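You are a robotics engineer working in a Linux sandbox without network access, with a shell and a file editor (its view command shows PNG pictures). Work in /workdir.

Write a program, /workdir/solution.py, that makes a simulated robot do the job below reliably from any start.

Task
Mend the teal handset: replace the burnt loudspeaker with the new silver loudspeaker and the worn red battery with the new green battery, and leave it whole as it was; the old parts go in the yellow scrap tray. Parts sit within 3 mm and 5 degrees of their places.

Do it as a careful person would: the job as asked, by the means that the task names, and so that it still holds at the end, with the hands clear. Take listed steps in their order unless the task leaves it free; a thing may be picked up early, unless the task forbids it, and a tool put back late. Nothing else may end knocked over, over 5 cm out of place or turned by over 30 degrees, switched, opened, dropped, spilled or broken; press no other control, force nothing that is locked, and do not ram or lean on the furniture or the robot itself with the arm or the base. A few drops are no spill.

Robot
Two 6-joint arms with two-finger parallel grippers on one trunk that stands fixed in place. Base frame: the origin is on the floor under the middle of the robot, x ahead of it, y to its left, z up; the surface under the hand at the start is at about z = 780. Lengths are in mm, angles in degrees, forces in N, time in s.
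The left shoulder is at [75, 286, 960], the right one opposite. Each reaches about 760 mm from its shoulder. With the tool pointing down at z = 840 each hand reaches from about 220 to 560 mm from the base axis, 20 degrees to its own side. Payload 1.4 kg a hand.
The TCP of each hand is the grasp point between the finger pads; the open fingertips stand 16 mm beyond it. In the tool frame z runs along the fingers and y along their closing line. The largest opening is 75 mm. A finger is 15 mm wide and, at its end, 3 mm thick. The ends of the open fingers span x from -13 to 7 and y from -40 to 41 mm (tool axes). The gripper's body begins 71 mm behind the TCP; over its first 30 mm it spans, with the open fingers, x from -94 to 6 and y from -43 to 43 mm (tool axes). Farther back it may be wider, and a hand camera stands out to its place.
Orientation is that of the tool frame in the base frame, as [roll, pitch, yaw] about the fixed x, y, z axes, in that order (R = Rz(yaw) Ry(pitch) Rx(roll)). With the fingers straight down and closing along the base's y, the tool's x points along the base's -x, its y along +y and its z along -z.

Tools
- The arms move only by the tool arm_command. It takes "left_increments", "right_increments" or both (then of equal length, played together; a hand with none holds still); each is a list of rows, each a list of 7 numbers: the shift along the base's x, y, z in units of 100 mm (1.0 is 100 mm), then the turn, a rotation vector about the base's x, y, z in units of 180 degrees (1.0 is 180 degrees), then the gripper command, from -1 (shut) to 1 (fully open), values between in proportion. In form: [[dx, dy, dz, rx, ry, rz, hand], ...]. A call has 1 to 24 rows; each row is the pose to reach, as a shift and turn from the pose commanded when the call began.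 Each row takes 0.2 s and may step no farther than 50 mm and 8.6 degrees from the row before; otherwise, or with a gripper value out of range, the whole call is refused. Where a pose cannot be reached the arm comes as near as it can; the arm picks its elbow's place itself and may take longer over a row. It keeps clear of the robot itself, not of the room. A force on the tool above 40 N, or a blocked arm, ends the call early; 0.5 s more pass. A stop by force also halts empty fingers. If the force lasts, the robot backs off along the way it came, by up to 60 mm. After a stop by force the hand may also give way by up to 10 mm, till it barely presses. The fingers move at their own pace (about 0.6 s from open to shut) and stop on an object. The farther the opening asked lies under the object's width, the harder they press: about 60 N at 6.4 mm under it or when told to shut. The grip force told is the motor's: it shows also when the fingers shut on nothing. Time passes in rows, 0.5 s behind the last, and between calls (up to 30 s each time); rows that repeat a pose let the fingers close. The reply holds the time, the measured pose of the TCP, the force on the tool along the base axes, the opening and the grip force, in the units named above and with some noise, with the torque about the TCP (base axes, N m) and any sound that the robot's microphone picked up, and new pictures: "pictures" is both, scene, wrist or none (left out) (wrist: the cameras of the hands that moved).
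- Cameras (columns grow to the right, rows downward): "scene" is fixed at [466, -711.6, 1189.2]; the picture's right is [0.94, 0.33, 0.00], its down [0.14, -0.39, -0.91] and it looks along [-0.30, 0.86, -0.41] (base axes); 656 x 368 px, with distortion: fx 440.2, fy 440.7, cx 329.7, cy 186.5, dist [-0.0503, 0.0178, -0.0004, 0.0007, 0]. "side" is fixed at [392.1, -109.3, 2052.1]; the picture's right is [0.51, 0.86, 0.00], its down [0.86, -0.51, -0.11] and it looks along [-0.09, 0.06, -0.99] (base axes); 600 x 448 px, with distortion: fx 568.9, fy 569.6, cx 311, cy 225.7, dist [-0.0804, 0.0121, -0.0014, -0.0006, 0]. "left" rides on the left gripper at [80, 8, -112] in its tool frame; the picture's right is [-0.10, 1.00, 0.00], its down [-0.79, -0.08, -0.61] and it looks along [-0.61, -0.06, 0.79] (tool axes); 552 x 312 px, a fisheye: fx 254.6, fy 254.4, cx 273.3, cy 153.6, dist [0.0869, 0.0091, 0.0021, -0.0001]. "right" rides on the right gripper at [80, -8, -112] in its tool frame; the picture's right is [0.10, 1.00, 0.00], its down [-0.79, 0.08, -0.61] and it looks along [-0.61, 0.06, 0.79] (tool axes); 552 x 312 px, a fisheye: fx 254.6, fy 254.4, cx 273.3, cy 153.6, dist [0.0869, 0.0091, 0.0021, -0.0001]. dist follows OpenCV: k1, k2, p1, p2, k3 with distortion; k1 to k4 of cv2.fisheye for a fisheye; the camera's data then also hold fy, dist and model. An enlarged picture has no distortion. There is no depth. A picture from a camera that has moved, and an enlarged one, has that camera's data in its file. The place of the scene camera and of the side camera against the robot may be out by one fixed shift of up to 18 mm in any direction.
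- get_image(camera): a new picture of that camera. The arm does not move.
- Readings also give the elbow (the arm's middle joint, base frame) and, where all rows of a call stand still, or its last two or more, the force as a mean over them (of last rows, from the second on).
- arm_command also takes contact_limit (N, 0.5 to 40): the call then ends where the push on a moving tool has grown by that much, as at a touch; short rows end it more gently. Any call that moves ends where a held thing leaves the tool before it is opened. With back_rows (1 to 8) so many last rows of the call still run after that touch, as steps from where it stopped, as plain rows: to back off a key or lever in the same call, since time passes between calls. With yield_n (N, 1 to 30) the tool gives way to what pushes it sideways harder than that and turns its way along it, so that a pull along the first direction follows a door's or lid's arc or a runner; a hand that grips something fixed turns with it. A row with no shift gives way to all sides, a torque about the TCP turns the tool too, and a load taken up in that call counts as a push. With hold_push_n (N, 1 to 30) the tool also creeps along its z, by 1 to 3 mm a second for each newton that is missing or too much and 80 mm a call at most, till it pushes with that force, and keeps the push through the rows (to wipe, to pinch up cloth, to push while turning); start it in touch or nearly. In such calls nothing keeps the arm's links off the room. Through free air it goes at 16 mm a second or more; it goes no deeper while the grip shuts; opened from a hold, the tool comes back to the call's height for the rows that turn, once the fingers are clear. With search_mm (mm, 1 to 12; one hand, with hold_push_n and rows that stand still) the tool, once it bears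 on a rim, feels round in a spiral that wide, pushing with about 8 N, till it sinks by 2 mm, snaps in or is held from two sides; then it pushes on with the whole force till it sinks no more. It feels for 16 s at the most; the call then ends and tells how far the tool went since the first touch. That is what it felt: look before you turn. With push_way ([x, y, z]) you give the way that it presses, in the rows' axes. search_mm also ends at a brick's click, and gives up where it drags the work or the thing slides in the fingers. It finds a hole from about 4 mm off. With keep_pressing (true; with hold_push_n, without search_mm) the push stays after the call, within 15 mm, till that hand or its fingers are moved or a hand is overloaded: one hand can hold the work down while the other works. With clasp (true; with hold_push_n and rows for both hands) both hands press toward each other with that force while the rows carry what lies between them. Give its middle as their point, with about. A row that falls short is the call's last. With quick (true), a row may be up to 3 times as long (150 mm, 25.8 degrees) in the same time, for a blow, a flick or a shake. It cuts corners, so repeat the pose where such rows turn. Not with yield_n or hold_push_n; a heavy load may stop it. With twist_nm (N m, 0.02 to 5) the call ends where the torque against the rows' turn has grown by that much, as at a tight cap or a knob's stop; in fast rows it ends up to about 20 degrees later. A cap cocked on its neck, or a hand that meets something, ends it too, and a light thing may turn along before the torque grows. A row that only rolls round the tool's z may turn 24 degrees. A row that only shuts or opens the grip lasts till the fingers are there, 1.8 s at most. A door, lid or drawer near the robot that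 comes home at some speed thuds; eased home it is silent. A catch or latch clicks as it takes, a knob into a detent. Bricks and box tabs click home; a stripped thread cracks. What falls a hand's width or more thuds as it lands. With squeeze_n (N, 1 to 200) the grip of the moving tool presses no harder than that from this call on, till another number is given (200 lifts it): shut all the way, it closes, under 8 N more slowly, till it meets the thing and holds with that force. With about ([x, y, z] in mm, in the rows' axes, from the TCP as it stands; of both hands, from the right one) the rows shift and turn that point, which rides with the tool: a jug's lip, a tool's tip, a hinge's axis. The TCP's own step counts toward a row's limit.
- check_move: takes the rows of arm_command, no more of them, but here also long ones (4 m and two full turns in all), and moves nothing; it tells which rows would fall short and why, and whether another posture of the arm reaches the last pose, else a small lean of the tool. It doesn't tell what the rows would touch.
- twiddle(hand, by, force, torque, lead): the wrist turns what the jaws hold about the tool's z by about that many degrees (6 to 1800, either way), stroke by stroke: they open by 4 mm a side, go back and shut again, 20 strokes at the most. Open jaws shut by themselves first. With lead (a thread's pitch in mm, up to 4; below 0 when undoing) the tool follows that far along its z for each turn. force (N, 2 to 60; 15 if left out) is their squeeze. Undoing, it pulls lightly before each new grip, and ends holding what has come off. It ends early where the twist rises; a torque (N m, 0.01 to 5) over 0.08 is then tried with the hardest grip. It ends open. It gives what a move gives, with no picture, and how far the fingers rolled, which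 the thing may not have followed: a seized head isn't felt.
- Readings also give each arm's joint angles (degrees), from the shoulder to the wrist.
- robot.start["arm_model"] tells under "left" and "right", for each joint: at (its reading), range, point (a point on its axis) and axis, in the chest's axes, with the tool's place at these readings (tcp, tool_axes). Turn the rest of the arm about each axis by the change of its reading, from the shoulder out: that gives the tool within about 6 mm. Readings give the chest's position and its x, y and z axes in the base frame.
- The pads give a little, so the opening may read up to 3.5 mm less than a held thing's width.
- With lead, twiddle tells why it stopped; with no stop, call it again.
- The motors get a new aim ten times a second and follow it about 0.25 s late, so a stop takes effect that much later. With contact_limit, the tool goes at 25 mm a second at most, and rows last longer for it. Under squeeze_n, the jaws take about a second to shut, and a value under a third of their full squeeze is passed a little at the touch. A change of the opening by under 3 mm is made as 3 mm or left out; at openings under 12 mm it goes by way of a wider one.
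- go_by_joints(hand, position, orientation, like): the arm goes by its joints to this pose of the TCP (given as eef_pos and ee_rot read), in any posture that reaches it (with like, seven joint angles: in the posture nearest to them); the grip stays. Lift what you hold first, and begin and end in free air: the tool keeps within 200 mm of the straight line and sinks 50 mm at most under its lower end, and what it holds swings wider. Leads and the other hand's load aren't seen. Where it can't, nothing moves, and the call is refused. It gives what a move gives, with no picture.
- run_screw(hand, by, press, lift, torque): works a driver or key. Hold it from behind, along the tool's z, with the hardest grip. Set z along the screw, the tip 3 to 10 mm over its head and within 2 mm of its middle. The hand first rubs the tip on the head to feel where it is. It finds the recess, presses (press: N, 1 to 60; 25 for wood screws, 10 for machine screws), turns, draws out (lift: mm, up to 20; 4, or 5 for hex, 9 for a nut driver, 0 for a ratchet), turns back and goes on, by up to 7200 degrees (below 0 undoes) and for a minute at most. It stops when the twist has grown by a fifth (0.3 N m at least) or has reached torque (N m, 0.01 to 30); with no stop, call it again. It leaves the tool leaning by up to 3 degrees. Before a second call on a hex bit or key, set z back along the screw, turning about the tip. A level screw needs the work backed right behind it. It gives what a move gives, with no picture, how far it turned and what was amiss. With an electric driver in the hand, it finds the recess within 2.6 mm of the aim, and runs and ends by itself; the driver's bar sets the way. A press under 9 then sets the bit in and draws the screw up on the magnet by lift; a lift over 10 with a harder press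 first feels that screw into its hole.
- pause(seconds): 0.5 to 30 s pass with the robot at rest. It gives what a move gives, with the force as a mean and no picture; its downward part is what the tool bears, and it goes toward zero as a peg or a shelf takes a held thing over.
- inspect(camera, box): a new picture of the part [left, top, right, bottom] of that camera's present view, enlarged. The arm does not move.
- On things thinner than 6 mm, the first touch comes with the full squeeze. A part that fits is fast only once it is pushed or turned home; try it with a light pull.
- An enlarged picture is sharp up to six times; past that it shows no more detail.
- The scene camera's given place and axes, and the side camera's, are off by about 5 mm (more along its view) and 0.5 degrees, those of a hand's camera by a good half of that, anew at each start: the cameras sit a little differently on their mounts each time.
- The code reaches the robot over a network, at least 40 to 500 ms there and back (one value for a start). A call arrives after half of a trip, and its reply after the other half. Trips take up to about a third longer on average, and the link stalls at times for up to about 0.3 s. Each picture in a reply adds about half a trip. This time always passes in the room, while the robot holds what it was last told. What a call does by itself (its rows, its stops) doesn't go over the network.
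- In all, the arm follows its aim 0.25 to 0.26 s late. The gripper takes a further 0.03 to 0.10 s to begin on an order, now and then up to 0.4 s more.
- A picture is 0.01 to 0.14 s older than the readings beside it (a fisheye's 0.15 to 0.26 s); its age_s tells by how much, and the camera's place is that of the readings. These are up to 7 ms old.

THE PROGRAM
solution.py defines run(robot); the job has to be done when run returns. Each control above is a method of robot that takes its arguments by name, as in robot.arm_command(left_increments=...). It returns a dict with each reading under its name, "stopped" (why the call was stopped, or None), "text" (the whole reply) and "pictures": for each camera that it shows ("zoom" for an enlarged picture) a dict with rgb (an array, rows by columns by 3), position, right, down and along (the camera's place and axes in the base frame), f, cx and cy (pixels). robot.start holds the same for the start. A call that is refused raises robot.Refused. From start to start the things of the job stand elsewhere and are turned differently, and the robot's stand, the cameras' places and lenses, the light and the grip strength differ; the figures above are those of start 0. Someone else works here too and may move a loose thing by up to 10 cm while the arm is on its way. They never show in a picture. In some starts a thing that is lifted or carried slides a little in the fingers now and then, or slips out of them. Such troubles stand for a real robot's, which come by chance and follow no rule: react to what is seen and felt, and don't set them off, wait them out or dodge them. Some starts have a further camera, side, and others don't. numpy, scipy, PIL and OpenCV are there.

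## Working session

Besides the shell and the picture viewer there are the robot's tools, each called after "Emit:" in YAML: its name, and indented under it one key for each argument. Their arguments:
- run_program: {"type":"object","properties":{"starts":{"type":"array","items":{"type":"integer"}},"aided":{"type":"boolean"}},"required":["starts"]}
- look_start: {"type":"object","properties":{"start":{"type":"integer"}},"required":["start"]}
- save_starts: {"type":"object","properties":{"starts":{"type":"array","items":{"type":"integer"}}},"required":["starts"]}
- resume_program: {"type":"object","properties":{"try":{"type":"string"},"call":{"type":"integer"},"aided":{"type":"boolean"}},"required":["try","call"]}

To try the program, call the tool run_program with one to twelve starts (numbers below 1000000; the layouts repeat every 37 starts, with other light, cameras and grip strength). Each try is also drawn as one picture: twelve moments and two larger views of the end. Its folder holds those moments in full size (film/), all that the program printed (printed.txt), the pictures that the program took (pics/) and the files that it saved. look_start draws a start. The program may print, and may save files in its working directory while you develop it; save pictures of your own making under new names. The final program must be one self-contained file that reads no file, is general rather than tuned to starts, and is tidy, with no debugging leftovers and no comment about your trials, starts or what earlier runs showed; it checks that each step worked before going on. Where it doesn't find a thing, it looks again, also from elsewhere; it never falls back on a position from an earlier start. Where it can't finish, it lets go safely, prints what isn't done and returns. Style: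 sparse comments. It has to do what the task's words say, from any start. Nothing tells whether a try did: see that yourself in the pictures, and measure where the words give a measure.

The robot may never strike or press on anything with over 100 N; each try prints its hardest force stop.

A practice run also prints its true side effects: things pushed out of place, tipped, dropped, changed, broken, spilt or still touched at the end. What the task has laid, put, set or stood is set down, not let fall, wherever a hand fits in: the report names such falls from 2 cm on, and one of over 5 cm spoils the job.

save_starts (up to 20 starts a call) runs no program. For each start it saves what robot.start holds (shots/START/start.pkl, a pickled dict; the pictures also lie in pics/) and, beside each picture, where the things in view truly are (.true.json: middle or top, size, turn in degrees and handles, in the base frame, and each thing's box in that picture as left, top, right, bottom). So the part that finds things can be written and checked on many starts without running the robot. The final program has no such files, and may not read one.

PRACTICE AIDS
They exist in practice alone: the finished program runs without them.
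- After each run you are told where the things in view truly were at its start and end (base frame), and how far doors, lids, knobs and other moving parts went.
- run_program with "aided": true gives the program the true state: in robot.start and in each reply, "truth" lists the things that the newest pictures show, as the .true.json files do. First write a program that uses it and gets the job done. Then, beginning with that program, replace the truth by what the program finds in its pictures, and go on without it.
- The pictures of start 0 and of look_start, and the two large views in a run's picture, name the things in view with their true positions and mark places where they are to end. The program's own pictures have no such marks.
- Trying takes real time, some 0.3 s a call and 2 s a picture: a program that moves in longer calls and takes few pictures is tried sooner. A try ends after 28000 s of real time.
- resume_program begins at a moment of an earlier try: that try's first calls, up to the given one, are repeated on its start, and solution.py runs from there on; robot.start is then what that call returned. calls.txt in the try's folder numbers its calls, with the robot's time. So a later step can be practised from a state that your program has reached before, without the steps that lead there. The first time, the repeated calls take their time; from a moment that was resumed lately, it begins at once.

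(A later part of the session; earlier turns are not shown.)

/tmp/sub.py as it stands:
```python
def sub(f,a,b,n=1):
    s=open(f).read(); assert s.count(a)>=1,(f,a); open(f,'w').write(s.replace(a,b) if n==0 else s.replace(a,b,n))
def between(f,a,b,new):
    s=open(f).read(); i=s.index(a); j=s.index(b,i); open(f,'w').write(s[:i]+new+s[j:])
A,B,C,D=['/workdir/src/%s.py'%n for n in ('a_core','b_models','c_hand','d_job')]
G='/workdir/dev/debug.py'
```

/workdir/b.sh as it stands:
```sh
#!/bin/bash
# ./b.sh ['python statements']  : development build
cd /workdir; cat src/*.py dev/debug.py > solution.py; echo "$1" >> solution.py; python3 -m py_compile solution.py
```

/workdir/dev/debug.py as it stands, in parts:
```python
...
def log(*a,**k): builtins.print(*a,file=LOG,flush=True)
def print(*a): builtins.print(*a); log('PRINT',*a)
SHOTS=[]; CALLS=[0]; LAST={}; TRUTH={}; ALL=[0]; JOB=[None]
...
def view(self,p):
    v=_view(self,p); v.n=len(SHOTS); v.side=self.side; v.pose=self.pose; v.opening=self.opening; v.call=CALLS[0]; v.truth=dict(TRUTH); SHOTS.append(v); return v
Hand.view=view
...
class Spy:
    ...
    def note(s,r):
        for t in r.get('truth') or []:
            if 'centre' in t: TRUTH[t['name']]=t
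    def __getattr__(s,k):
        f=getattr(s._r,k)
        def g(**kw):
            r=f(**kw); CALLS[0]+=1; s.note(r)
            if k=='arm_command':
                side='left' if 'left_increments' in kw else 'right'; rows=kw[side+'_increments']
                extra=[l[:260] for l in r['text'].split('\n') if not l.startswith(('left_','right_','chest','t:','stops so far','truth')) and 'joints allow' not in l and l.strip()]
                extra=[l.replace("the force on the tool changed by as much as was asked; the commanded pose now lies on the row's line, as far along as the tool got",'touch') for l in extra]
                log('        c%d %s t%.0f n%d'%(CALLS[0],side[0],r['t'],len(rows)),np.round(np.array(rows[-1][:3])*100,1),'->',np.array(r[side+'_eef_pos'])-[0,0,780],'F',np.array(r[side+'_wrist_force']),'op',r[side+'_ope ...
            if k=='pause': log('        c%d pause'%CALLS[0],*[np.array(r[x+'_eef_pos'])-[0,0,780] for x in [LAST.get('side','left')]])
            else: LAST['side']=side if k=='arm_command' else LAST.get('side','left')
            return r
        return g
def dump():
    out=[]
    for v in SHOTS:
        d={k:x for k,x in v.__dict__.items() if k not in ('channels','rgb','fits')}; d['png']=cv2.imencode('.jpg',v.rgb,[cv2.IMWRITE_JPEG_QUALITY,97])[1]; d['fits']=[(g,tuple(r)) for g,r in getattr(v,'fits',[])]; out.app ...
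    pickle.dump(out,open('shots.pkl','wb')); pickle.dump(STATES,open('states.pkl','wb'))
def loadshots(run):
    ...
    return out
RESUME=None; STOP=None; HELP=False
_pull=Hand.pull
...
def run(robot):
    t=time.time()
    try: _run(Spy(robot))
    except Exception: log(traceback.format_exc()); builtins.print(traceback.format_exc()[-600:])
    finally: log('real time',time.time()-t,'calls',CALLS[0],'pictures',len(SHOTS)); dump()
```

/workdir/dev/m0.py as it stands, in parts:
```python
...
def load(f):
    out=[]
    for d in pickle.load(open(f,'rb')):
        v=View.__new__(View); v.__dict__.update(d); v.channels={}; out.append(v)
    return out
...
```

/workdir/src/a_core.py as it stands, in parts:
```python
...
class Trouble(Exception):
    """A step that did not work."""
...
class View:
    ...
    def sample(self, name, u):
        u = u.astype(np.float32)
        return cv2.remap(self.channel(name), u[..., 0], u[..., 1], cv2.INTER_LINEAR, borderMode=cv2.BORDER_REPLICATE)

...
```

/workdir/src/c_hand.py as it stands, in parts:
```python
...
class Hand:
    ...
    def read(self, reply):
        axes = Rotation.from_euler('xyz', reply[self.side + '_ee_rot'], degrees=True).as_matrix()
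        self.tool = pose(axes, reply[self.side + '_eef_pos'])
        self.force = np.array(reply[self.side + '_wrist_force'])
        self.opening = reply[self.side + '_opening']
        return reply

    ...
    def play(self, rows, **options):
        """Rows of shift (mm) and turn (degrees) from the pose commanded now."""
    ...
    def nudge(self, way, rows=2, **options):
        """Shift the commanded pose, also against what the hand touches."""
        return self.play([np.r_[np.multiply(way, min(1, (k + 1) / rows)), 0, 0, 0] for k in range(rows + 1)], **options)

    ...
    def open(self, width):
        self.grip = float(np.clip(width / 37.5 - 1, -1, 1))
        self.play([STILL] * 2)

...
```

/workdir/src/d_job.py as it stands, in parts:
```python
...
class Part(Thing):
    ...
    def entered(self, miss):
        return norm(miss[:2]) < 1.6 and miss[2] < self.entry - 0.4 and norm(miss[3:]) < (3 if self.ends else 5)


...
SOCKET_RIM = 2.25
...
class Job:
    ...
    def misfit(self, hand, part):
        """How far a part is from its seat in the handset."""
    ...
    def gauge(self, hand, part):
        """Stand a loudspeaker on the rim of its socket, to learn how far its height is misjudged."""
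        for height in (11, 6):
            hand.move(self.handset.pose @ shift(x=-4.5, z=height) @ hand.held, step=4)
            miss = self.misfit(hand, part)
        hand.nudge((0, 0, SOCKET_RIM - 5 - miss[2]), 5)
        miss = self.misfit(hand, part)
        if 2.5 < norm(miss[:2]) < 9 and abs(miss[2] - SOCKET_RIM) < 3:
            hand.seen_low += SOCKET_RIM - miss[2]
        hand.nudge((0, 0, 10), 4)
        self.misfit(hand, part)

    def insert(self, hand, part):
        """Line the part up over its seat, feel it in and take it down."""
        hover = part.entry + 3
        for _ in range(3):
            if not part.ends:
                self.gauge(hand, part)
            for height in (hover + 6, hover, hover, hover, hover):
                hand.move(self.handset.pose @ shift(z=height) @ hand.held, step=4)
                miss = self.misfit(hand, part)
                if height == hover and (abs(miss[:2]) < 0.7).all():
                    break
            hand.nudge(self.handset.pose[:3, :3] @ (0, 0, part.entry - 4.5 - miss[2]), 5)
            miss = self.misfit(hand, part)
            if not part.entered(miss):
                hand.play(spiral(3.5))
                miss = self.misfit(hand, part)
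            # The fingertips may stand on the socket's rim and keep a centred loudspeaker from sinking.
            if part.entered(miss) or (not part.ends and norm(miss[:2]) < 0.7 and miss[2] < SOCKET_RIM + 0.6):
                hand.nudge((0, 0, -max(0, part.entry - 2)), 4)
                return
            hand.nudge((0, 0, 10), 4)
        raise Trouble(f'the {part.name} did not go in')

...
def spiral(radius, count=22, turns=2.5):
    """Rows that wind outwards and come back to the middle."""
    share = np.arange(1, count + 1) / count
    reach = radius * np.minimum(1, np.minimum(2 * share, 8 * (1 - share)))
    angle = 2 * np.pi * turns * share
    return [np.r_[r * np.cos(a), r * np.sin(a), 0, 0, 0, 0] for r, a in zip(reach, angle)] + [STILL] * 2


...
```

```bash
cd /workdir && for r in 23 39; do tail -n 6 runs/044_start$r/log.txt | cut -c1-200; cat runs/044_start$r/printed.txt; done; awk '/^STEP 8/,/^STEP 9/' runs/044_start37/log.txt | sed -n 1,32p | cut -c1-170; grep -E "tips|correct" runs/044_start37/log.txt
```

```text
        c460 l t562 n2 [0. 0. 0.] -> [457.3  76.7  42.6] F [ 0.8 -1.6  1.9] op 52.0 q71/57
        c461 l t563 n2 [-0.9 -0.5 46.8] -> [456.1  75.8  86.8] F [-4.8  2.4 -1.1] op 52.0 q65/65
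        c462 pause [456.9  75.4  88.4]
        c463 pause [456.9  75.3  88.5]
  * seat c463 green battery
  * find c463 green battery
        c508 l t518 n1 [-0.4 -0.9 -0.6] -> [354.4 197.7  23.2] F [ 3.4 -1.  -1.4] op 65.5 q126/28
        c509 pause [354.2 197.6  23. ]
      see v124 c510 l cover 0.99 190 at [353.35 207.49   2.55] [ 1.69 -0.09 -2.51] moved [-0.22 -1.37  0.45]
        c511 l t521 n3 [0. 0. 0.] -> [355.  198.   23.1] F [ 0.2  0.1 -0.3] op 53.9 q125/28
        c512 l t523 n5 [ 1.   0.4 45.8] -> [354.9 199.   67.5] F [ 0.9 -1.2 -0.6] op 53.9 q121/39
        c513 pause [355.  198.9  67.5]
Trying again: the inner frame is not where it was.
Trying again: the inner frame has been moved.
STEP 8 call 215
  * install c215 silver loudspeaker
  * take c215 silver loudspeaker right lean 0 yaw 0
  * find c215 silver loudspeaker 
        c216 l t314 n9 [-101.1  252.9   85.1] -> [251.3 489.9 187.2] F [-2.1 -2.3 -1.7] op 74.8 q109/73
        c217 pause [251.5 489.9 187.2]
        c218 r t318 n10 [101.8 287.9 -84.1] -> [ 357.5 -189.6  102.5] F [-2.5 -0.9 -0.1] op 74.8 q111/56
        c219 pause [ 357.6 -189.4  102.5]
      see v38 c220 r silver_loudspeaker 1.00 56 at [ 363.01 -189.22   13.41] [ 1.49  0.06 29.59] moved [-0.72 -0.7   3.22]
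        c221 r t321 n2 [  0.7  -2.2 -43.2] -> [ 358.2 -192.4   57.5] F [ 2.1  2.1 -0.6] op 32.0 q117/46
        c222 pause [ 358.3 -192.8   57.4]
      see v39 c223 r silver_loudspeaker 1.00 56 at [ 363.51 -189.59   14.31] [ 1.05  0.88 29.6 ] moved [ 0.26 -0.54  0.91]
        c224 r t324 n2 [  0.7   0.9 -17.5] -> [ 360.  -190.5   40.8] F [-0.6 -0.4  0.6] op 32.0 q117/43
        c225 pause [ 359.9 -190.5   40.8]
      see v40 c226 r silver_loudspeaker 1.00 56 at [ 363.27 -188.38   14.43] [ 0.89  1.   29.6 ] moved [0.38 1.18 0.1 ]
        c227 r t328 n3 [ -0.6   1.3 -10.8] -> [ 358.9 -189.4   30. ] F [-0.2 -0.3  1.8] op 32.0 q118/41
        c228 pause [ 358.7 -189.5   29.6]
      see v41 c229 r silver_loudspeaker 1.00 56 at [ 363.02 -188.18   14.09] [ 1.62  1.06 29.59] moved [-0.12  0.28 -0.35]
        c230 r t332 n3 [0. 0. 0.] -> [ 358.7 -189.3   29.7] F [-0.1 -0.2  0.8] op 18.7 q118/41
        c231 r t334 n4 [-0.1  0.2 34.4] -> [ 357.7 -189.4   63. ] F [ 0.2 -0.3 -0.7] op 18.7 q116/48
        c232 pause [ 358.  -189.4   63.4]
      see v42 c233 r silver_loudspeaker 1.00 56 at [ 362.34 -188.05   48.17] [ 1.72  0.92 29.69] moved [0.13 0.2  0.38]
  * carry_over c233 right handset 
        c234 r t339 n12 [  2.6 226.8  -0.1] -> [360.8  37.2  65.7] F [-3.7 -5.7  0. ] op 18.7 q50/75
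        c235 pause [361.2  37.8  66.2]
        c236 pause [361.2  37.8  66.2]
      see v43 c237 r silver_loudspeaker 1.00 56 at [365.63  36.24  51.78] [-0.57  0.67 -0.31] moved [-0.   -0.21  0.77]
      see v44 c238 r handset 0.99 356 at [365.43  -5.87  17.92] [-0.37 -0.02 -0.56] moved [ 0.36 -0.21  1.55]
  * insert c238 right silver loudspeaker
  * gauge c238 right silver loudspeaker
        c239 r t344 n5 [ -4.3  -0.  -16.1] -> [356.3  37.5  48. ] F [ 2.3  2.2 -0.4] op 18.7 q55/70
        c240 pause [356.2  37.4  47.9]
    correct right bend [ 1.39 -0.6   0.01] offset [ 0.  -0.  -4.5]
      tips v2 1.00 [ 3.02 -0.89 -3.35]
      tips v2 1.00 [ 3.02 -0.89 -3.35]
      tips v2 1.00 [ 3.02 -0.89 -3.35]
    correct left bend [-1.67 -1.48  1.13] offset [ 1.38 -3.52  4.87]
      tips v6 0.98 [-4.38 -1.09  5.39]
      tips v6 0.98 [-4.38 -1.09  5.39]
      tips v6 0.98 [-4.38 -1.09  5.39]
```

```bash
cd /workdir && free -g; nproc; for d in runs/044_*; do echo "== $d"; awk '/^STEP 8/,/^STEP 9/' $d/log.txt | grep -E "misfit|\* take" | sed 's/[][]/ /g' | awk '/take/{print "   ",$0} /misfit.*held/{ if ($13>2.4) printf "       miss %.1f %.1f z %.2f held %.2f tip %.2f F %.1f\n",$4,$5,$6,$17,$6+$17,$13}' | head -5; done 2>&1 | cut -c1-150; python3 - <<'EOF'
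import pickle,cv2
s=pickle.load(open('/workdir/runs/044_start37/shots.pkl','rb'))
print(len(s),[tuple(d['size']) for d in s[:8]])
EOF
```

```text
               total        used        free      shared  buff/cache   available
Mem:               3           0           3           0           0           3
Swap:              0           0           0
2
== runs/044_start18
      * take c240 silver loudspeaker left lean 4 yaw 0
       miss -4.8 -0.3 z 1.01 held 21.44 tip 22.45 F 7.9
       miss 0.3 -0.1 z 1.07 held 19.97 tip 21.04 F 8.8
== runs/044_start19
      * take c233 silver loudspeaker right lean 0 yaw 0
      * take c260 silver loudspeaker left lean 0 yaw 0
       miss -5.3 -0.4 z 1.94 held 21.48 tip 23.42 F 8.2
       miss 0.3 0.1 z -0.32 held 21.47 tip 21.15 F 4.4
== runs/044_start20
      * take c227 silver loudspeaker right lean 0 yaw 0
      * take c260 silver loudspeaker left lean 8 yaw 0
       miss -3.5 0.3 z 1.28 held 19.44 tip 20.72 F 6.4
       miss 0.4 -0.6 z 1.23 held 18.88 tip 20.11 F 6.0
== runs/044_start21
      * take c214 silver loudspeaker right lean 0 yaw 0
      * take c245 silver loudspeaker left lean 0 yaw 0
       miss -5.4 -0.1 z 1.26 held 21.98 tip 23.24 F 3.4
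== runs/044_start23
      * take c213 silver loudspeaker right lean 0 yaw 0
      * take c240 silver loudspeaker left lean 0 yaw 0
       miss -3.7 1.1 z 1.74 held 21.75 tip 23.49 F 8.1
       miss -0.1 -0.3 z -0.33 held 20.86 tip 20.53 F 3.6
== runs/044_start37
      * take c215 silver loudspeaker right lean 0 yaw 0
       miss -4.2 0.6 z 2.15 held 19.92 tip 22.07 F 8.0
       miss -0.1 -0.6 z 1.66 held 19.45 tip 21.11 F 5.8
       miss 0.5 -1.2 z 1.70 held 19.64 tip 21.34 F 3.9
       miss -4.4 -0.7 z 2.34 held 19.45 tip 21.79 F 7.0
== runs/044_start38
      * take c214 silver loudspeaker right lean 22 yaw 30
      * take c244 silver loudspeaker left lean 0 yaw 0
       miss -4.6 -0.3 z 2.06 held 21.05 tip 23.11 F 6.9
       miss -0.2 0.6 z 0.93 held 21.32 tip 22.25 F 3.8
== runs/044_start39
      * take c257 silver loudspeaker right lean 0 yaw 0
      * take c290 silver loudspeaker left lean 0 yaw 0
       miss -4.7 0.2 z 1.16 held 19.99 tip 21.15 F 4.7
       miss -0.1 -0.0 z 1.24 held 19.10 tip 20.34 F 3.3
197 [(np.int64(552), np.int64(552)), (np.int64(552), np.int64(552)), (np.int64(552), np.int64(552)), (np.int64(552), np.int64(552)), (np.int64(552), np.int64(552)), (np.int64(552), np.int64(552)), (np.int64(552), np.int64(552)), (np.int64(552), np.int64(552))]
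```

```bash
cd /workdir && for r in 20 39 18; do awk '/^STEP 8/,/^STEP 9/' runs/044_start$r/log.txt | awk '/\* take.*left/,/\* insert/' | grep -v pause | cut -c1-150; done
```

```text
  * take c260 silver loudspeaker left lean 8 yaw 0
  * find c260 silver loudspeaker 
        c261 r t343 n14 [ -86.3 -435.6  101.7] -> [ 265.5 -482.2  188.7] F [-2.   2.8 -1.2] op 31.6 q109/72
        c263 l t348 n16 [  91.7 -516.6  -86.1] -> [360.9 -39.  104.9] F [-3.   2.8 -0.5] op 74.9 q42/82
      see v51 c266 l silver_loudspeaker 1.00 56 at [353.05 -43.49   7.46] [ 0.05 -1.09 -0.88] moved [5.62 2.03 4.45]
        c267 l t352 n2 [  4.2  -1.2 -50.1] -> [365.4 -40.3  55. ] F [-3.3  3.6  0.4] op 55.4 q58/66
      see v52 c270 l silver_loudspeaker 1.00 56 at [350.77 -43.37   6.46] [ 0.52 -1.02 -0.87] moved [-2.3   0.09 -0.95]
        c271 l t357 n2 [ -2.1   0.3 -20.5] -> [363.7 -40.3  33.8] F [ 3.3 -3.9 -0.5] op 32.4 q60/63
      see v53 c273 l silver_loudspeaker 1.00 56 at [349.48 -44.57   6.59] [ 0.58 -1.02 -0.87] moved [-1.26 -1.22  0.17]
        c274 l t360 n3 [ -1.3  -1.2 -11.1] -> [361.5 -42.   22.8] F [ 0.3 -0.3  1.5] op 32.4 q61/61
      see v54 c276 l silver_loudspeaker 1.00 56 at [348.52 -45.54   6.09] [ 0.4  -1.32 -0.88] moved [-0.96 -0.99 -0.48]
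        c277 l t363 n1 [-0.9 -0.8 -0.9] -> [361.2 -42.3  21.2] F [-1.1  1.7  0.6] op 32.4 q61/61
      see v55 c279 l silver_loudspeaker 1.00 56 at [348.48 -45.52   6.28] [ 0.28 -1.36 -0.88] moved [-0.04  0.02  0.2 ]
        c280 l t367 n3 [0. 0. 0.] -> [361.  -42.6  20.3] F [ 0.2 -0.4  0.6] op 18.7 q62/60
        c281 l t368 n5 [ 0.2 -0.2 41.5] -> [360.7 -42.3  59.8] F [ 0.5  0.5 -1.2] op 18.7 q57/68
      see v56 c283 l silver_loudspeaker 1.00 56 at [348.56 -46.05  46.89] [ 0.24 -1.53 -0.99] moved [ 0.45 -0.72  1.03]
  * carry_over c283 left handset 
        c284 l t372 n7 [103.9  92.9   0.2] -> [465.1  49.5  64.6] F [-1.1 -0.7  1.3] op 18.7 q42/77
      see v57 c287 l silver_loudspeaker 1.00 56 at [451.52  46.25  49.29] [ 0.35  0.19 -0.46] moved [-0.02 -0.6   0.07]
      see v58 c288 l handset 0.96 256 at [452.99   5.29  18.22] [ 0.25  0.21 -0.67] moved [1.08 0.26 0.49]
  * insert c288 left silver loudspeaker
  * take c290 silver loudspeaker left lean 0 yaw 0
  * find c290 silver loudspeaker 
        c291 r t327 n13 [ -88.8 -433.5  101.8] -> [ 259.4 -480.3  187. ] F [-2.6  2.4 -2.1] op 31.9 q110/72
        c293 l t332 n16 [  83.4 -536.6  -84.3] -> [351.3 -66.3 105.9] F [-3.2  5.  -0.3] op 75.1 q56/67
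      see v50 c295 l silver_loudspeaker 1.00 56 at [335.62 -56.5    4.02] [-0.87  0.9  -0.92] moved [-12.59  -6.76  -1.15]
        c296 l t334 n2 [-12.2  -6.5 -53. ] -> [338.6 -72.8  52.9] F [ 2.6 -2.8 -0.4] op 56.3 q63/59
      see v51 c299 l silver_loudspeaker 1.00 56 at [335.37 -57.8    3.63] [-1.03  1.74 -0.92] moved [-0.23 -1.29 -0.41]
        c300 l t338 n2 [  0.1  -1.6 -19.1] -> [339.5 -74.2  33.1] F [-2.3  3.8  0.2] op 32.5 q63/57
      see v52 c302 l silver_loudspeaker 1.00 56 at [337.16 -56.78   3.67] [-1.59  1.72 -0.91] moved [1.78 1.04 0.11]
        c303 l t340 n3 [  1.3   1.  -10.6] -> [340.2 -72.3  23.3] F [-0.2 -1.1  0.5] op 32.5 q65/54
      see v53 c305 l silver_loudspeaker 0.98 55 at [337.7  -56.63   3.72] [-1.72  1.71 -0.91] moved [0.53 0.15 0.07]
        c306 l t344 n3 [0. 0. 0.] -> [340.5 -72.5  23.3] F [0.4 1.  0.4] op 18.6 q66/54
        c307 l t345 n5 [ 0.2  0.3 45.6] -> [340.9 -72.   68.1] F [ 0.6 -0.1 -2.5] op 18.6 q60/63
      see v54 c309 l silver_loudspeaker 0.95 53 at [337.76 -58.22  50.31] [-2.31  1.96 -0.9 ] moved [-0.35 -2.    1.97]
  * carry_over c309 left handset 
        c310 l t348 n8 [116.5 100.9  -2.1] -> [457.9  28.3  67.3] F [-6.1  3.9  0.1] op 18.6 q54/66
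      see v55 c312 l silver_loudspeaker 0.96 54 at [455.07  42.35  50.34] [-0.24  0.79 -0.9 ] moved [-0.04 -0.23 -0.05]
      see v56 c313 l handset 1.00 219 at [451.74  -0.08  15.61] [ 0.4   0.78 -0.93] moved [-1.88 -1.41  0.44]
  * insert c313 left silver loudspeaker
  * take c240 silver loudspeaker left lean 4 yaw 0
  * find c240 silver loudspeaker 
        c241 l t287 n12 [ -47.2 -414.2    0.2] -> [355.9 -80.8 103.1] F [ 3.5 -6.2  1.1] op 75.0 q51/72
      see v41 c243 l silver_loudspeaker 1.00 56 at [375.71 -89.1   19.99] [ -1.37  -0.29 -27.86] moved [3.03 4.24 8.46]
        c244 l t290 n2 [  1.1  -2.8 -36.8] -> [358.1 -80.9  65.8] F [ 2.8 -4.7 -0.3] op 35.0 q50/71
      see v42 c246 l silver_loudspeaker 1.00 56 at [374.53 -89.73  20.63] [ -1.11  -0.28 -27.86] moved [-0.74 -1.12  0.62]
        c247 l t293 n2 [ -1.6  -1.8 -18.5] -> [356.3 -83.   46.9] F [-2.4  4.   0.4] op 31.9 q52/68
      see v43 c249 l silver_loudspeaker 1.00 56 at [374.01 -90.43  20.2 ] [ -1.24  -0.15 -27.86] moved [-0.14 -0.85 -0.44]
        c250 l t295 n3 [ -0.6  -1.  -11.5] -> [356.5 -84.7  36.1] F [0.  0.3 1.1] op 31.9 q52/66
      see v44 c252 l silver_loudspeaker 0.98 55 at [373.55 -91.08  19.71] [ -1.75   0.25 -27.86] moved [-0.1  -0.78 -0.51]
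        c253 l t297 n1 [-0.7 -0.4 -0.8] -> [355.4 -84.5  33. ] F [ 2.4 -2.3  0.2] op 31.9 q53/65
      see v45 c255 l silver_loudspeaker 1.00 56 at [373.85 -91.32  20.46] [ -1.6    0.14 -27.86] moved [ 0.38 -0.09  0.75]
        c256 l t300 n1 [ 0.2 -0.4  1.3] -> [355.6 -84.5  34. ] F [-2.1  3.4 -1. ] op 31.9 q53/65
      see v46 c258 l silver_loudspeaker 1.00 56 at [374.07 -90.97  20.51] [ -1.46  -0.02 -27.86] moved [0.03 0.41 0.06]
        c259 l t302 n1 [0.1 0.1 0.5] -> [356.3 -84.7  34.8] F [-2.6  3.8  0.2] op 31.9 q53/65
      see v47 c261 l silver_loudspeaker 1.00 56 at [374.21 -90.66  20.6 ] [ -1.5    0.08 -27.86] moved [-0.02  0.34  0.1 ]
        c262 l t305 n3 [0. 0. 0.] -> [355.8 -85.5  35.6] F [ 0.4  1.8 -0.2] op 18.6 q53/65
        c263 l t306 n3 [-0.  -0.5 28.3] -> [356.6 -85.2  63.2] F [ 0.9 -2.8 -1.1] op 18.6 q48/71
      see v48 c265 l silver_loudspeaker 1.00 56 at [375.13 -90.84  48.63] [ -1.36  -0.05 -27.86] moved [ 0.32 -0.31  0.32]
  * carry_over c265 left handset 
        c266 l t310 n12 [ 52.8 226.   -0.2] -> [407.8 141.2  63. ] F [ 2.5 -1.1 -1.2] op 18.6 q93/53
      see v49 c268 l silver_loudspeaker 1.00 56 at [426.29 135.91  48.66] [ 0.49  0.55 -0.41] moved [0.28 0.66 0.09]
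      see v50 c269 l handset 1.00 238 at [426.36  92.58  16.43] [ 0.22  0.06 -0.68] moved [ 0.23 -0.2   0.53]
  * insert c269 left silver loudspeaker
```

```bash
cd /workdir && python3 - <<'EOF'
exec(open('/tmp/sub.py').read())
between(D,'''            miss = self.misfit(hand, part)
            if not part.entered(miss):
                hand.play(spiral''','''            hand.nudge((0, 0, 10), 4)
        raise Trouble(f'the {part.name} did not go in')''','''            if self.feel_in(hand, part):
                hand.nudge((0, 0, -max(0, part.entry - 2)), 4)
                return
''')
sub(D,'''    def insert(self, hand, part):''','''    def feel_in(self, hand, part):
        """Whether a lowered part goes into its seat, if need be with a little stirring."""
        for radius in (0, 3.5):
            if radius:
                hand.play(spiral(radius))
            miss = self.misfit(hand, part)
            # Fingertips that stand on the socket's rim may keep a centred loudspeaker from sinking.
            if part.entered(miss) or (not part.ends and norm(miss[:2]) < 0.7 and miss[2] < SOCKET_RIM + 0.6):
                return True
        return False

    def insert(self, hand, part):''')
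sub(G,'''SHOTS.append(v); return v''','''
    if SHOTS: SHOTS[-1]=pack(SHOTS[-1])
    SHOTS.append(v); return v
def pack(v):
    if isinstance(v,dict): return v
    d={k:x for k,x in v.__dict__.items() if k not in ('channels','rgb','fits')}; d['png']=cv2.imencode('.jpg',v.rgb,[cv2.IMWRITE_JPEG_QUALITY,97])[1]; d['fits']=[(g,tuple(r)) for g,r in getattr(v,'fits',[])]; return d''')
between(G,'''    out=[]
    for v in SHOTS:''','''    pickle.dump(out,open('shots.pkl','wb'))''','''    out=[pack(v) for v in SHOTS]
''')
# drop emulation
sub(G,'''            r=f(**kw); CALLS[0]+=1; s.note(r)
''','''            r=s.slip(k,kw) or f(**kw); CALLS[0]+=1; s.note(r)
''')
sub(G,'''    def __getattr__(s,k):''','''    def slip(s,k,kw):
        if k!='arm_command' or not DROPS: return None
        side='left' if 'left_increments' in kw else 'right'; key=side+'_increments'; rows=np.array(kw[key]); hand=JOB[0].hands[side=='right']; part=hand.load
        if not part or hand.stuck or np.linalg.norm(rows[-1,:2])<.4: return None
        name=(part.name.split()[0],'out' if part.name.split()[0] in ('red','burnt') or len(STATES)<=8 else 'in')
        if name not in DROPS: return None
        share=DROPS.pop(name); n=max(1,int(np.ceil(len(rows)*share))); part_rows=[list(map(float,np.r_[rows[-1,:6]*share*(i+1)/n,-1])) for i in range(n)]
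        s._r.arm_command(**{key:part_rows}); s._r.arm_command(**{key:[[0]*6+[min(1,(part.width+10)/37.5-1)]]*3}); r=s._r.arm_command(**{key:[[0]*6+[-1]]*3}); CALLS[0]+=2
        r['stopped']='slip'; builtins.print('DROP',name,share); log('DROP',name,share); return r
    def __getattr__(s,k):''')
sub(G,"RESUME=None; STOP=None; HELP=False","RESUME=None; STOP=None; HELP=False; DROPS={}\ndef random_drops(robot,n):\n    import random; R=random.Random(int(robot.start['left_eef_pos'][0]*10+robot.start['right_eef_pos'][1]*1000)+SEED)\n    for k in R.sample([('cover','out'),('red','out'),('inner','out'),('burnt','out'),('silver','in'),('inner','in'),('green','in'),('cover','in')],n): DROPS[k]=round(R.uniform(.02,1),2)\nNDROPS=0; SEED=0")
sub(G,"    t=time.time()\n","    t=time.time(); random_drops(robot,NDROPS)\n")
EOF
sed -n '/def feel_in/,/def seat/p' src/d_job.py; ./b.sh 'TRIES=6; NDROPS=3'
```

```text
    def feel_in(self, hand, part):
        """Whether a lowered part goes into its seat, if need be with a little stirring."""
        for radius in (0, 3.5):
            if radius:
                hand.play(spiral(radius))
            miss = self.misfit(hand, part)
            # Fingertips that stand on the socket's rim may keep a centred loudspeaker from sinking.
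            if part.entered(miss) or (not part.ends and norm(miss[:2]) < 0.7 and miss[2] < SOCKET_RIM + 0.6):
                return True
        return False

    def insert(self, hand, part):
        """Line the part up over its seat, feel it in and take it down."""
        hover = part.entry + 3
        for _ in range(3):
            if not part.ends:
                self.gauge(hand, part)
            for height in (hover + 6, hover, hover, hover, hover):
                hand.move(self.handset.pose @ shift(z=height) @ hand.held, step=4)
                miss = self.misfit(hand, part)
                if height == hover and (abs(miss[:2]) < 0.7).all():
                    break
            hand.nudge(self.handset.pose[:3, :3] @ (0, 0, part.entry - 4.5 - miss[2]), 5)
            if self.feel_in(hand, part):
                hand.nudge((0, 0, -max(0, part.entry - 2)), 4)
                return
            hand.nudge((0, 0, 10), 4)
        raise Trouble(f'the {part.name} did not go in')

    def seat(self, part):
```

Emit:
run_program:
  starts: [23,39,40,41,42,43]

```text
start 23: the program ran to its end; ended at 790 s after 699 calls; force stops 0; side effects: none; picture: runs/045_start23/film.png
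truly, at the start (base frame, mm): silver loudspeaker middle [409.0, -57.0, 797.0], turned -87.0 degrees; green battery middle [412.0, -115.0, 797.0], turned -87.0 degrees; teal handset middle [460.0, 100.0, 797.0], turned -90.0 degrees; inner frame middle [460.0, 100.0, 805.0], turned -90.0 degrees; teal cover middle [460.0, 100.0, 809.0], turned -90.0 degrees; yellow scrap tray top [455.0, 290.0, 784.0], turned -90.0 degrees; steel phone holder middle [460.0, 100.0, 789.0], turned -90.0 degrees; yellow scrap tray middle [455.0, 290.0, 790.0], turned -90.0 degrees; spares block middle [405.0, -94.0, 787.0], turned -87.0 degrees; speaker board middle [575.0, 100.0, 781.0], turned -90.0 degrees; soldering iron middle [615.0, 226.0, 811.0], turned 0.0 degrees; iron rest middle [615.0, 235.0, 800.0], turned -90.0 degrees
truly, at the end (base frame, mm): green battery middle [460.0, 90.0, 806.0], turned -90.0 degrees; teal handset middle [460.0, 99.0, 797.0], turned -90.0 degrees; inner frame middle [460.0, 99.0, 805.0], turned -90.0 degrees; teal cover middle [388.0, 225.0, 794.0], turned -76.0 degrees; burnt loudspeaker middle [456.0, 295.0, 787.0], turned -126.0 degrees; worn red battery middle [454.0, 253.0, 796.0], turned -90.0 degrees; yellow scrap tray top [455.0, 290.0, 784.0], turned -90.0 degrees; yellow scrap tray middle [455.0, 290.0, 790.0], turned -90.0 degrees; iron cord middle [602.0, 498.0, 786.0]
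DROP ('red', 'out') 0.8
Trying again: the red battery slipped out of the fingers.
DROP ('burnt', 'out') 0.6
Trying again: the burnt loudspeaker slipped out of the fingers.
DROP ('cover', 'in') 0.32
Trying again: the cover slipped out of the fingers.
Trying again: the cover is not where it was.
Trying again: the fingers did not get round the cover.
Trying again: the fingers did not get round the cover.
Trying again: the fingers did not get round the cover.
Trying again: the fingers did not get round the cover.
Stopped, as it failed 6 times. Not done: fit the cover; check that the red battery is still in the tray; check that the burnt loudspeaker is still in the tray.

start 39: the program ran to its end; ended at 304 s after 323 calls; force stops 0; side effects: none; picture: runs/045_start39/film.png
truly, at the start (base frame, mm): silver loudspeaker middle [507.0, -185.0, 797.0], turned -70.0 degrees; green battery middle [527.0, -239.0, 797.0], turned -70.0 degrees; teal handset middle [460.0, 0.0, 797.0], turned -90.0 degrees; inner frame middle [460.0, 0.0, 805.0], turned -90.0 degrees; teal cover middle [460.0, 0.0, 809.0], turned -90.0 degrees; yellow scrap tray top [455.0, 190.0, 784.0], turned -90.0 degrees; yellow scrap tray middle [455.0, 190.0, 790.0], turned -90.0 degrees; steel phone holder middle [460.0, 0.0, 789.0], turned -90.0 degrees; soldering iron middle [615.0, 126.0, 811.0], turned 0.0 degrees; iron rest middle [615.0, 135.0, 800.0], turned -90.0 degrees; speaker board middle [575.0, 0.0, 781.0], turned -90.0 degrees; spares block middle [513.0, -220.0, 787.0], turned -70.0 degrees; iron cord middle [602.0, 398.0, 786.0]
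truly, at the end (base frame, mm): silver loudspeaker middle [507.0, -185.0, 797.0], turned -70.0 degrees; green battery middle [527.0, -239.0, 797.0], turned -70.0 degrees; teal handset middle [460.0, 0.0, 797.0], turned -90.0 degrees; inner frame middle [460.0, 0.0, 805.0], turned -90.0 degrees; teal cover middle [393.0, 129.0, 794.0], turned -80.0 degrees; worn red battery middle [460.0, -9.0, 806.0], turned -90.0 degrees; yellow scrap tray top [455.0, 190.0, 784.0], turned -90.0 degrees; yellow scrap tray middle [455.0, 190.0, 790.0], turned -90.0 degrees; iron cord middle [602.0, 398.0, 786.0]; spares block middle [513.0, -220.0, 787.0], turned -70.0 degrees
DROP ('cover', 'out') 0.67
Trying again: the cover slipped out of the fingers.
Trying again: the cover was not found.
Trying again: the cover is not where it was.
Trying again: the cover is not where it was.
Trying again: the cover was not found.
Trying again: the cover was not found.
Stopped, as it failed 6 times. Not done: take the cover off; scrap the red battery; take the inner frame off; scrap the burnt loudspeaker; fit the silver loudspeaker; fit the inner frame; fit the green battery; fit the cover; check that the red battery is still in the tray; check that the burnt loudspeaker is still in the tray.

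start 40: the program ran to its end; ended at 966 s after 807 calls; force stops 0; side effects: none; picture: runs/045_start40/film.png
truly, at the start (base frame, mm): silver loudspeaker middle [430.0, -233.0, 797.0], turned -80.0 degrees; green battery middle [441.0, -290.0, 797.0], turned -80.0 degrees; teal handset middle [410.0, -50.0, 797.0], turned -90.0 degrees; inner frame middle [410.0, -50.0, 805.0], turned -90.0 degrees; teal cover middle [410.0, -50.0, 809.0], turned -90.0 degrees; yellow scrap tray top [405.0, 140.0, 784.0], turned -90.0 degrees; spares block middle [431.0, -270.0, 787.0], turned -80.0 degrees; yellow scrap tray middle [405.0, 140.0, 790.0], turned -90.0 degrees; steel phone holder middle [410.0, -50.0, 789.0], turned -90.0 degrees; speaker board middle [525.0, -50.0, 781.0], turned -90.0 degrees; soldering iron middle [565.0, 76.0, 811.0], turned 0.0 degrees; iron rest middle [565.0, 85.0, 800.0], turned -90.0 degrees
truly, at the end (base frame, mm): green battery middle [425.0, -164.0, 796.0], turned -93.0 degrees; teal handset middle [409.0, -49.0, 797.0], turned -90.0 degrees; inner frame middle [409.0, -49.0, 805.0], turned -90.0 degrees; teal cover middle [305.0, 148.0, 784.0], turned -90.0 degrees; burnt loudspeaker middle [405.0, 182.0, 787.0], turned -81.0 degrees; worn red battery middle [404.0, 132.0, 787.0], turned -90.0 degrees; yellow scrap tray top [405.0, 140.0, 784.0], turned -90.0 degrees; spares block middle [431.0, -270.0, 787.0], turned -80.0 degrees; iron cord middle [552.0, 348.0, 786.0]; yellow scrap tray middle [405.0, 140.0, 790.0], turned -90.0 degrees; SIM adapter middle [632.0, 373.0, 781.0], turned 4.0 degrees; station heat knob middle [649.0, 364.0, 807.0], turned to -120.0 degrees (shut -120.0, open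 120.0); plastic card middle [666.0, 406.0, 780.0], turned -178.0 degrees
truly, parts that move: station heat knob turns from -120 (shut) to 120 (open) degrees: -120 at the start, -120 to -120 on the way, -120 at the end
DROP ('red', 'out') 0.14
Trying again: the red battery slipped out of the fingers.
DROP ('inner', 'out') 0.63
Trying again: the inner frame slipped out of the fingers.
Trying again: the scrap tray is not where it was.
Trying again: the burnt loudspeaker slipped out of the fingers.
Trying again: the burnt loudspeaker is not where it was.
DROP ('green', 'in') 0.55
Trying again: the green battery slipped out of the fingers.
Trying again: the green battery was not found.
Trying again: the green battery was not found.
Trying again: the green battery was not found.
Trying again: the green battery is not where it was.
Trying again: the green battery was not found.
Stopped, as it failed 6 times. Not done: fit the green battery; fit the cover; check that the red battery is still in the tray; check that the burnt loudspeaker is still in the tray.

start 41: the program ran to its end; ended at 629 s after 758 calls; force stops 0; side effects: none; picture: runs/045_start41/film.png
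truly, at the start (base frame, mm): silver loudspeaker middle [282.0, -222.0, 797.0], turned -82.0 degrees; green battery middle [290.0, -279.0, 797.0], turned -82.0 degrees; teal handset middle [360.0, -50.0, 797.0], turned -90.0 degrees; inner frame middle [360.0, -50.0, 805.0], turned -90.0 degrees; teal cover middle [360.0, -50.0, 809.0], turned -90.0 degrees; yellow scrap tray top [355.0, 140.0, 784.0], turned -90.0 degrees; yellow scrap tray middle [355.0, 140.0, 790.0], turned -90.0 degrees; steel phone holder middle [360.0, -50.0, 789.0], turned -90.0 degrees; spares block middle [281.0, -258.0, 787.0], turned -82.0 degrees; soldering iron middle [515.0, 76.0, 811.0], turned 0.0 degrees; speaker board middle [475.0, -50.0, 781.0], turned -90.0 degrees; iron rest middle [515.0, 85.0, 800.0], turned -90.0 degrees; brass wool middle [625.0, 50.0, 794.0]; brass wool pot middle [625.0, 50.0, 795.0], turned -90.0 degrees; iron cord middle [502.0, 348.0, 786.0]; screw dish middle [645.0, 150.0, 787.0], turned -90.0 degrees
truly, at the end (base frame, mm): silver loudspeaker middle [282.0, -222.0, 797.0], turned -82.0 degrees; green battery middle [290.0, -279.0, 797.0], turned -82.0 degrees; teal handset middle [360.0, -50.0, 797.0], turned -90.0 degrees; inner frame middle [256.0, 11.0, 786.0], turned -90.0 degrees; teal cover middle [254.0, 151.0, 784.0], turned -90.0 degrees; burnt loudspeaker middle [361.0, 94.0, 791.0], turned 111.0 degrees; worn red battery middle [356.0, 132.0, 787.0], turned -90.0 degrees; yellow scrap tray top [355.0, 140.0, 784.0], turned -90.0 degrees; spares block middle [281.0, -258.0, 787.0], turned -82.0 degrees; iron cord middle [502.0, 348.0, 786.0]; yellow scrap tray middle [355.0, 140.0, 790.0], turned -90.0 degrees; SIM adapter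 middle [582.0, 373.0, 781.0], turned 4.0 degrees; station heat knob middle [599.0, 364.0, 807.0], turned to -120.0 degrees (shut -120.0, open 120.0); plastic card middle [616.0, 406.0, 780.0], turned -178.0 degrees; sticker film middle [628.0, 454.0, 781.0], turned -166.0 degrees; SIM adapter middle [646.0, 496.0, 780.0], turned -147.0 degrees
truly, parts that move: station heat knob turns from -120 (shut) to 120 (open) degrees: -120 at the start, -120 to -120 on the way, -120 at the end; station power switch turns from -10 (shut) to 10 (open) degrees: -10 at the start, -10 to -10 on the way, -10 at the end
DROP ('inner', 'out') 0.31
Trying again: the inner frame slipped out of the fingers.
Trying again: the inner frame was not found.
Trying again: the inner frame has been moved.
DROP ('burnt', 'out') 0.69
Trying again: the burnt loudspeaker slipped out of the fingers.
Trying again: the burnt loudspeaker was not found.
Trying again: the burnt loudspeaker was not found.
Trying again: the burnt loudspeaker was not found.
Trying again: the burnt loudspeaker was not found.
Trying again: the burnt loudspeaker was not found.
Stopped, as it failed 6 times. Not done: scrap the burnt loudspeaker; fit the silver loudspeaker; fit the inner frame; fit the green battery; fit the cover; check that the red battery is still in the tray; check that the burnt loudspeaker is still in the tray.

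start 42: the program ran to its end; ended at 296 s after 287 calls; force stops 0; side effects: none; picture: runs/045_start42/film.png
truly, at the start (base frame, mm): silver loudspeaker middle [348.0, -190.0, 797.0], turned -117.0 degrees; green battery middle [322.0, -241.0, 797.0], turned -117.0 degrees; teal handset middle [410.0, 0.0, 797.0], turned -90.0 degrees; inner frame middle [410.0, 0.0, 805.0], turned -90.0 degrees; teal cover middle [410.0, 0.0, 809.0], turned -90.0 degrees; yellow scrap tray top [405.0, 190.0, 784.0], turned -90.0 degrees; spares block middle [326.0, -219.0, 787.0], turned -117.0 degrees; steel phone holder middle [410.0, 0.0, 789.0], turned -90.0 degrees; yellow scrap tray middle [405.0, 190.0, 790.0], turned -90.0 degrees; speaker board middle [525.0, 0.0, 781.0], turned -90.0 degrees; soldering iron middle [565.0, 126.0, 811.0], turned 0.0 degrees; iron rest middle [565.0, 135.0, 800.0], turned -90.0 degrees
truly, at the end (base frame, mm): silver loudspeaker middle [348.0, -190.0, 797.0], turned -117.0 degrees; green battery middle [322.0, -241.0, 797.0], turned -117.0 degrees; teal handset middle [410.0, 0.0, 797.0], turned -90.0 degrees; inner frame middle [410.0, 0.0, 805.0], turned -90.0 degrees; teal cover middle [339.0, 138.0, 794.0], turned -83.0 degrees; worn red battery middle [410.0, -9.0, 806.0], turned -90.0 degrees; yellow scrap tray top [405.0, 190.0, 784.0], turned -90.0 degrees; spares block middle [326.0, -219.0, 787.0], turned -117.0 degrees; iron cord middle [552.0, 398.0, 786.0]; yellow scrap tray middle [405.0, 190.0, 790.0], turned -90.0 degrees; SIM adapter middle [632.0, 423.0, 781.0], turned 4.0 degrees; station heat knob middle [649.0, 414.0, 807.0], turned to -120.0 degrees (shut -120.0, open 120.0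); plastic card middle [666.0, 456.0, 780.0], turned -178.0 degrees
truly, parts that move: station heat knob turns from -120 (shut) to 120 (open) degrees: -120 at the start, -120 to -120 on the way, -120 at the end
DROP ('cover', 'out') 0.67
Trying again: the cover slipped out of the fingers.
Trying again: the cover is not where it was.
Trying again: the cover was not found.
Trying again: the cover is out of reach.
Trying again: the fingers did not get round the cover.
Trying again: the fingers did not get round the cover.
Stopped, as it failed 6 times. Not done: take the cover off; scrap the red battery; take the inner frame off; scrap the burnt loudspeaker; fit the silver loudspeaker; fit the inner frame; fit the green battery; fit the cover; check that the red battery is still in the tray; check that the burnt loudspeaker is still in the tray.

start 43: the program ran to its end; ended at 739 s after 612 calls; force stops 0; side effects: none; picture: runs/045_start43/film.png
truly, at the start (base frame, mm): silver loudspeaker middle [398.0, -186.0, 797.0], turned -73.0 degrees; green battery middle [414.0, -242.0, 797.0], turned -73.0 degrees; teal handset middle [410.0, 0.0, 797.0], turned -90.0 degrees; inner frame middle [410.0, 0.0, 805.0], turned -90.0 degrees; teal cover middle [410.0, 0.0, 809.0], turned -90.0 degrees; yellow scrap tray top [405.0, 190.0, 784.0], turned -90.0 degrees; steel phone holder middle [410.0, 0.0, 789.0], turned -90.0 degrees; yellow scrap tray middle [405.0, 190.0, 790.0], turned -90.0 degrees; speaker board middle [525.0, 0.0, 781.0], turned -90.0 degrees; spares block middle [402.0, -222.0, 787.0], turned -73.0 degrees; soldering iron middle [565.0, 126.0, 811.0], turned 0.0 degrees; iron rest middle [565.0, 135.0, 800.0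], turned -90.0 degrees
truly, at the end (base frame, mm): silver loudspeaker middle [398.0, -186.0, 797.0], turned -73.0 degrees; green battery middle [414.0, -242.0, 797.0], turned -73.0 degrees; teal handset middle [409.0, -1.0, 797.0], turned -90.0 degrees; inner frame middle [304.0, 59.0, 786.0], turned -90.0 degrees; teal cover middle [307.0, 199.0, 784.0], turned -90.0 degrees; burnt loudspeaker middle [403.0, 212.0, 787.0], turned 93.0 degrees; worn red battery middle [400.0, 169.0, 787.0], turned -90.0 degrees; yellow scrap tray top [405.0, 190.0, 784.0], turned -90.0 degrees; spares block middle [402.0, -222.0, 787.0], turned -73.0 degrees; iron cord middle [552.0, 398.0, 786.0]; yellow scrap tray middle [405.0, 190.0, 790.0], turned -90.0 degrees; SIM adapter middle [632.0, 423.0, 781.0], turned 4.0 degrees
truly, parts that move: top drawer slides from 0 (shut) to 273 (open) mm: 0 at the start, 0 to 0 on the way, 0 at the end; station heat knob turns from -120 (shut) to 120 (open) degrees: -120 at the start, -120 to -120 on the way, -120 at the end
DROP ('red', 'out') 0.96
Trying again: the red battery slipped out of the fingers.
DROP ('inner', 'out') 0.19
Trying again: the inner frame slipped out of the fingers.
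DROP ('burnt', 'out') 0.84
Trying again: the burnt loudspeaker slipped out of the fingers.
Trying again: the burnt loudspeaker was not found.
Trying again: the burnt loudspeaker was not found.
Trying again: the burnt loudspeaker was not found.
Trying again: the burnt loudspeaker was not found.
Trying again: the burnt loudspeaker was not found.
Stopped, as it failed 6 times. Not done: scrap the burnt loudspeaker; fit the silver loudspeaker; fit the inner frame; fit the green battery; fit the cover; check that the red battery is still in the tray; check that the burnt loudspeaker is still in the tray.
```

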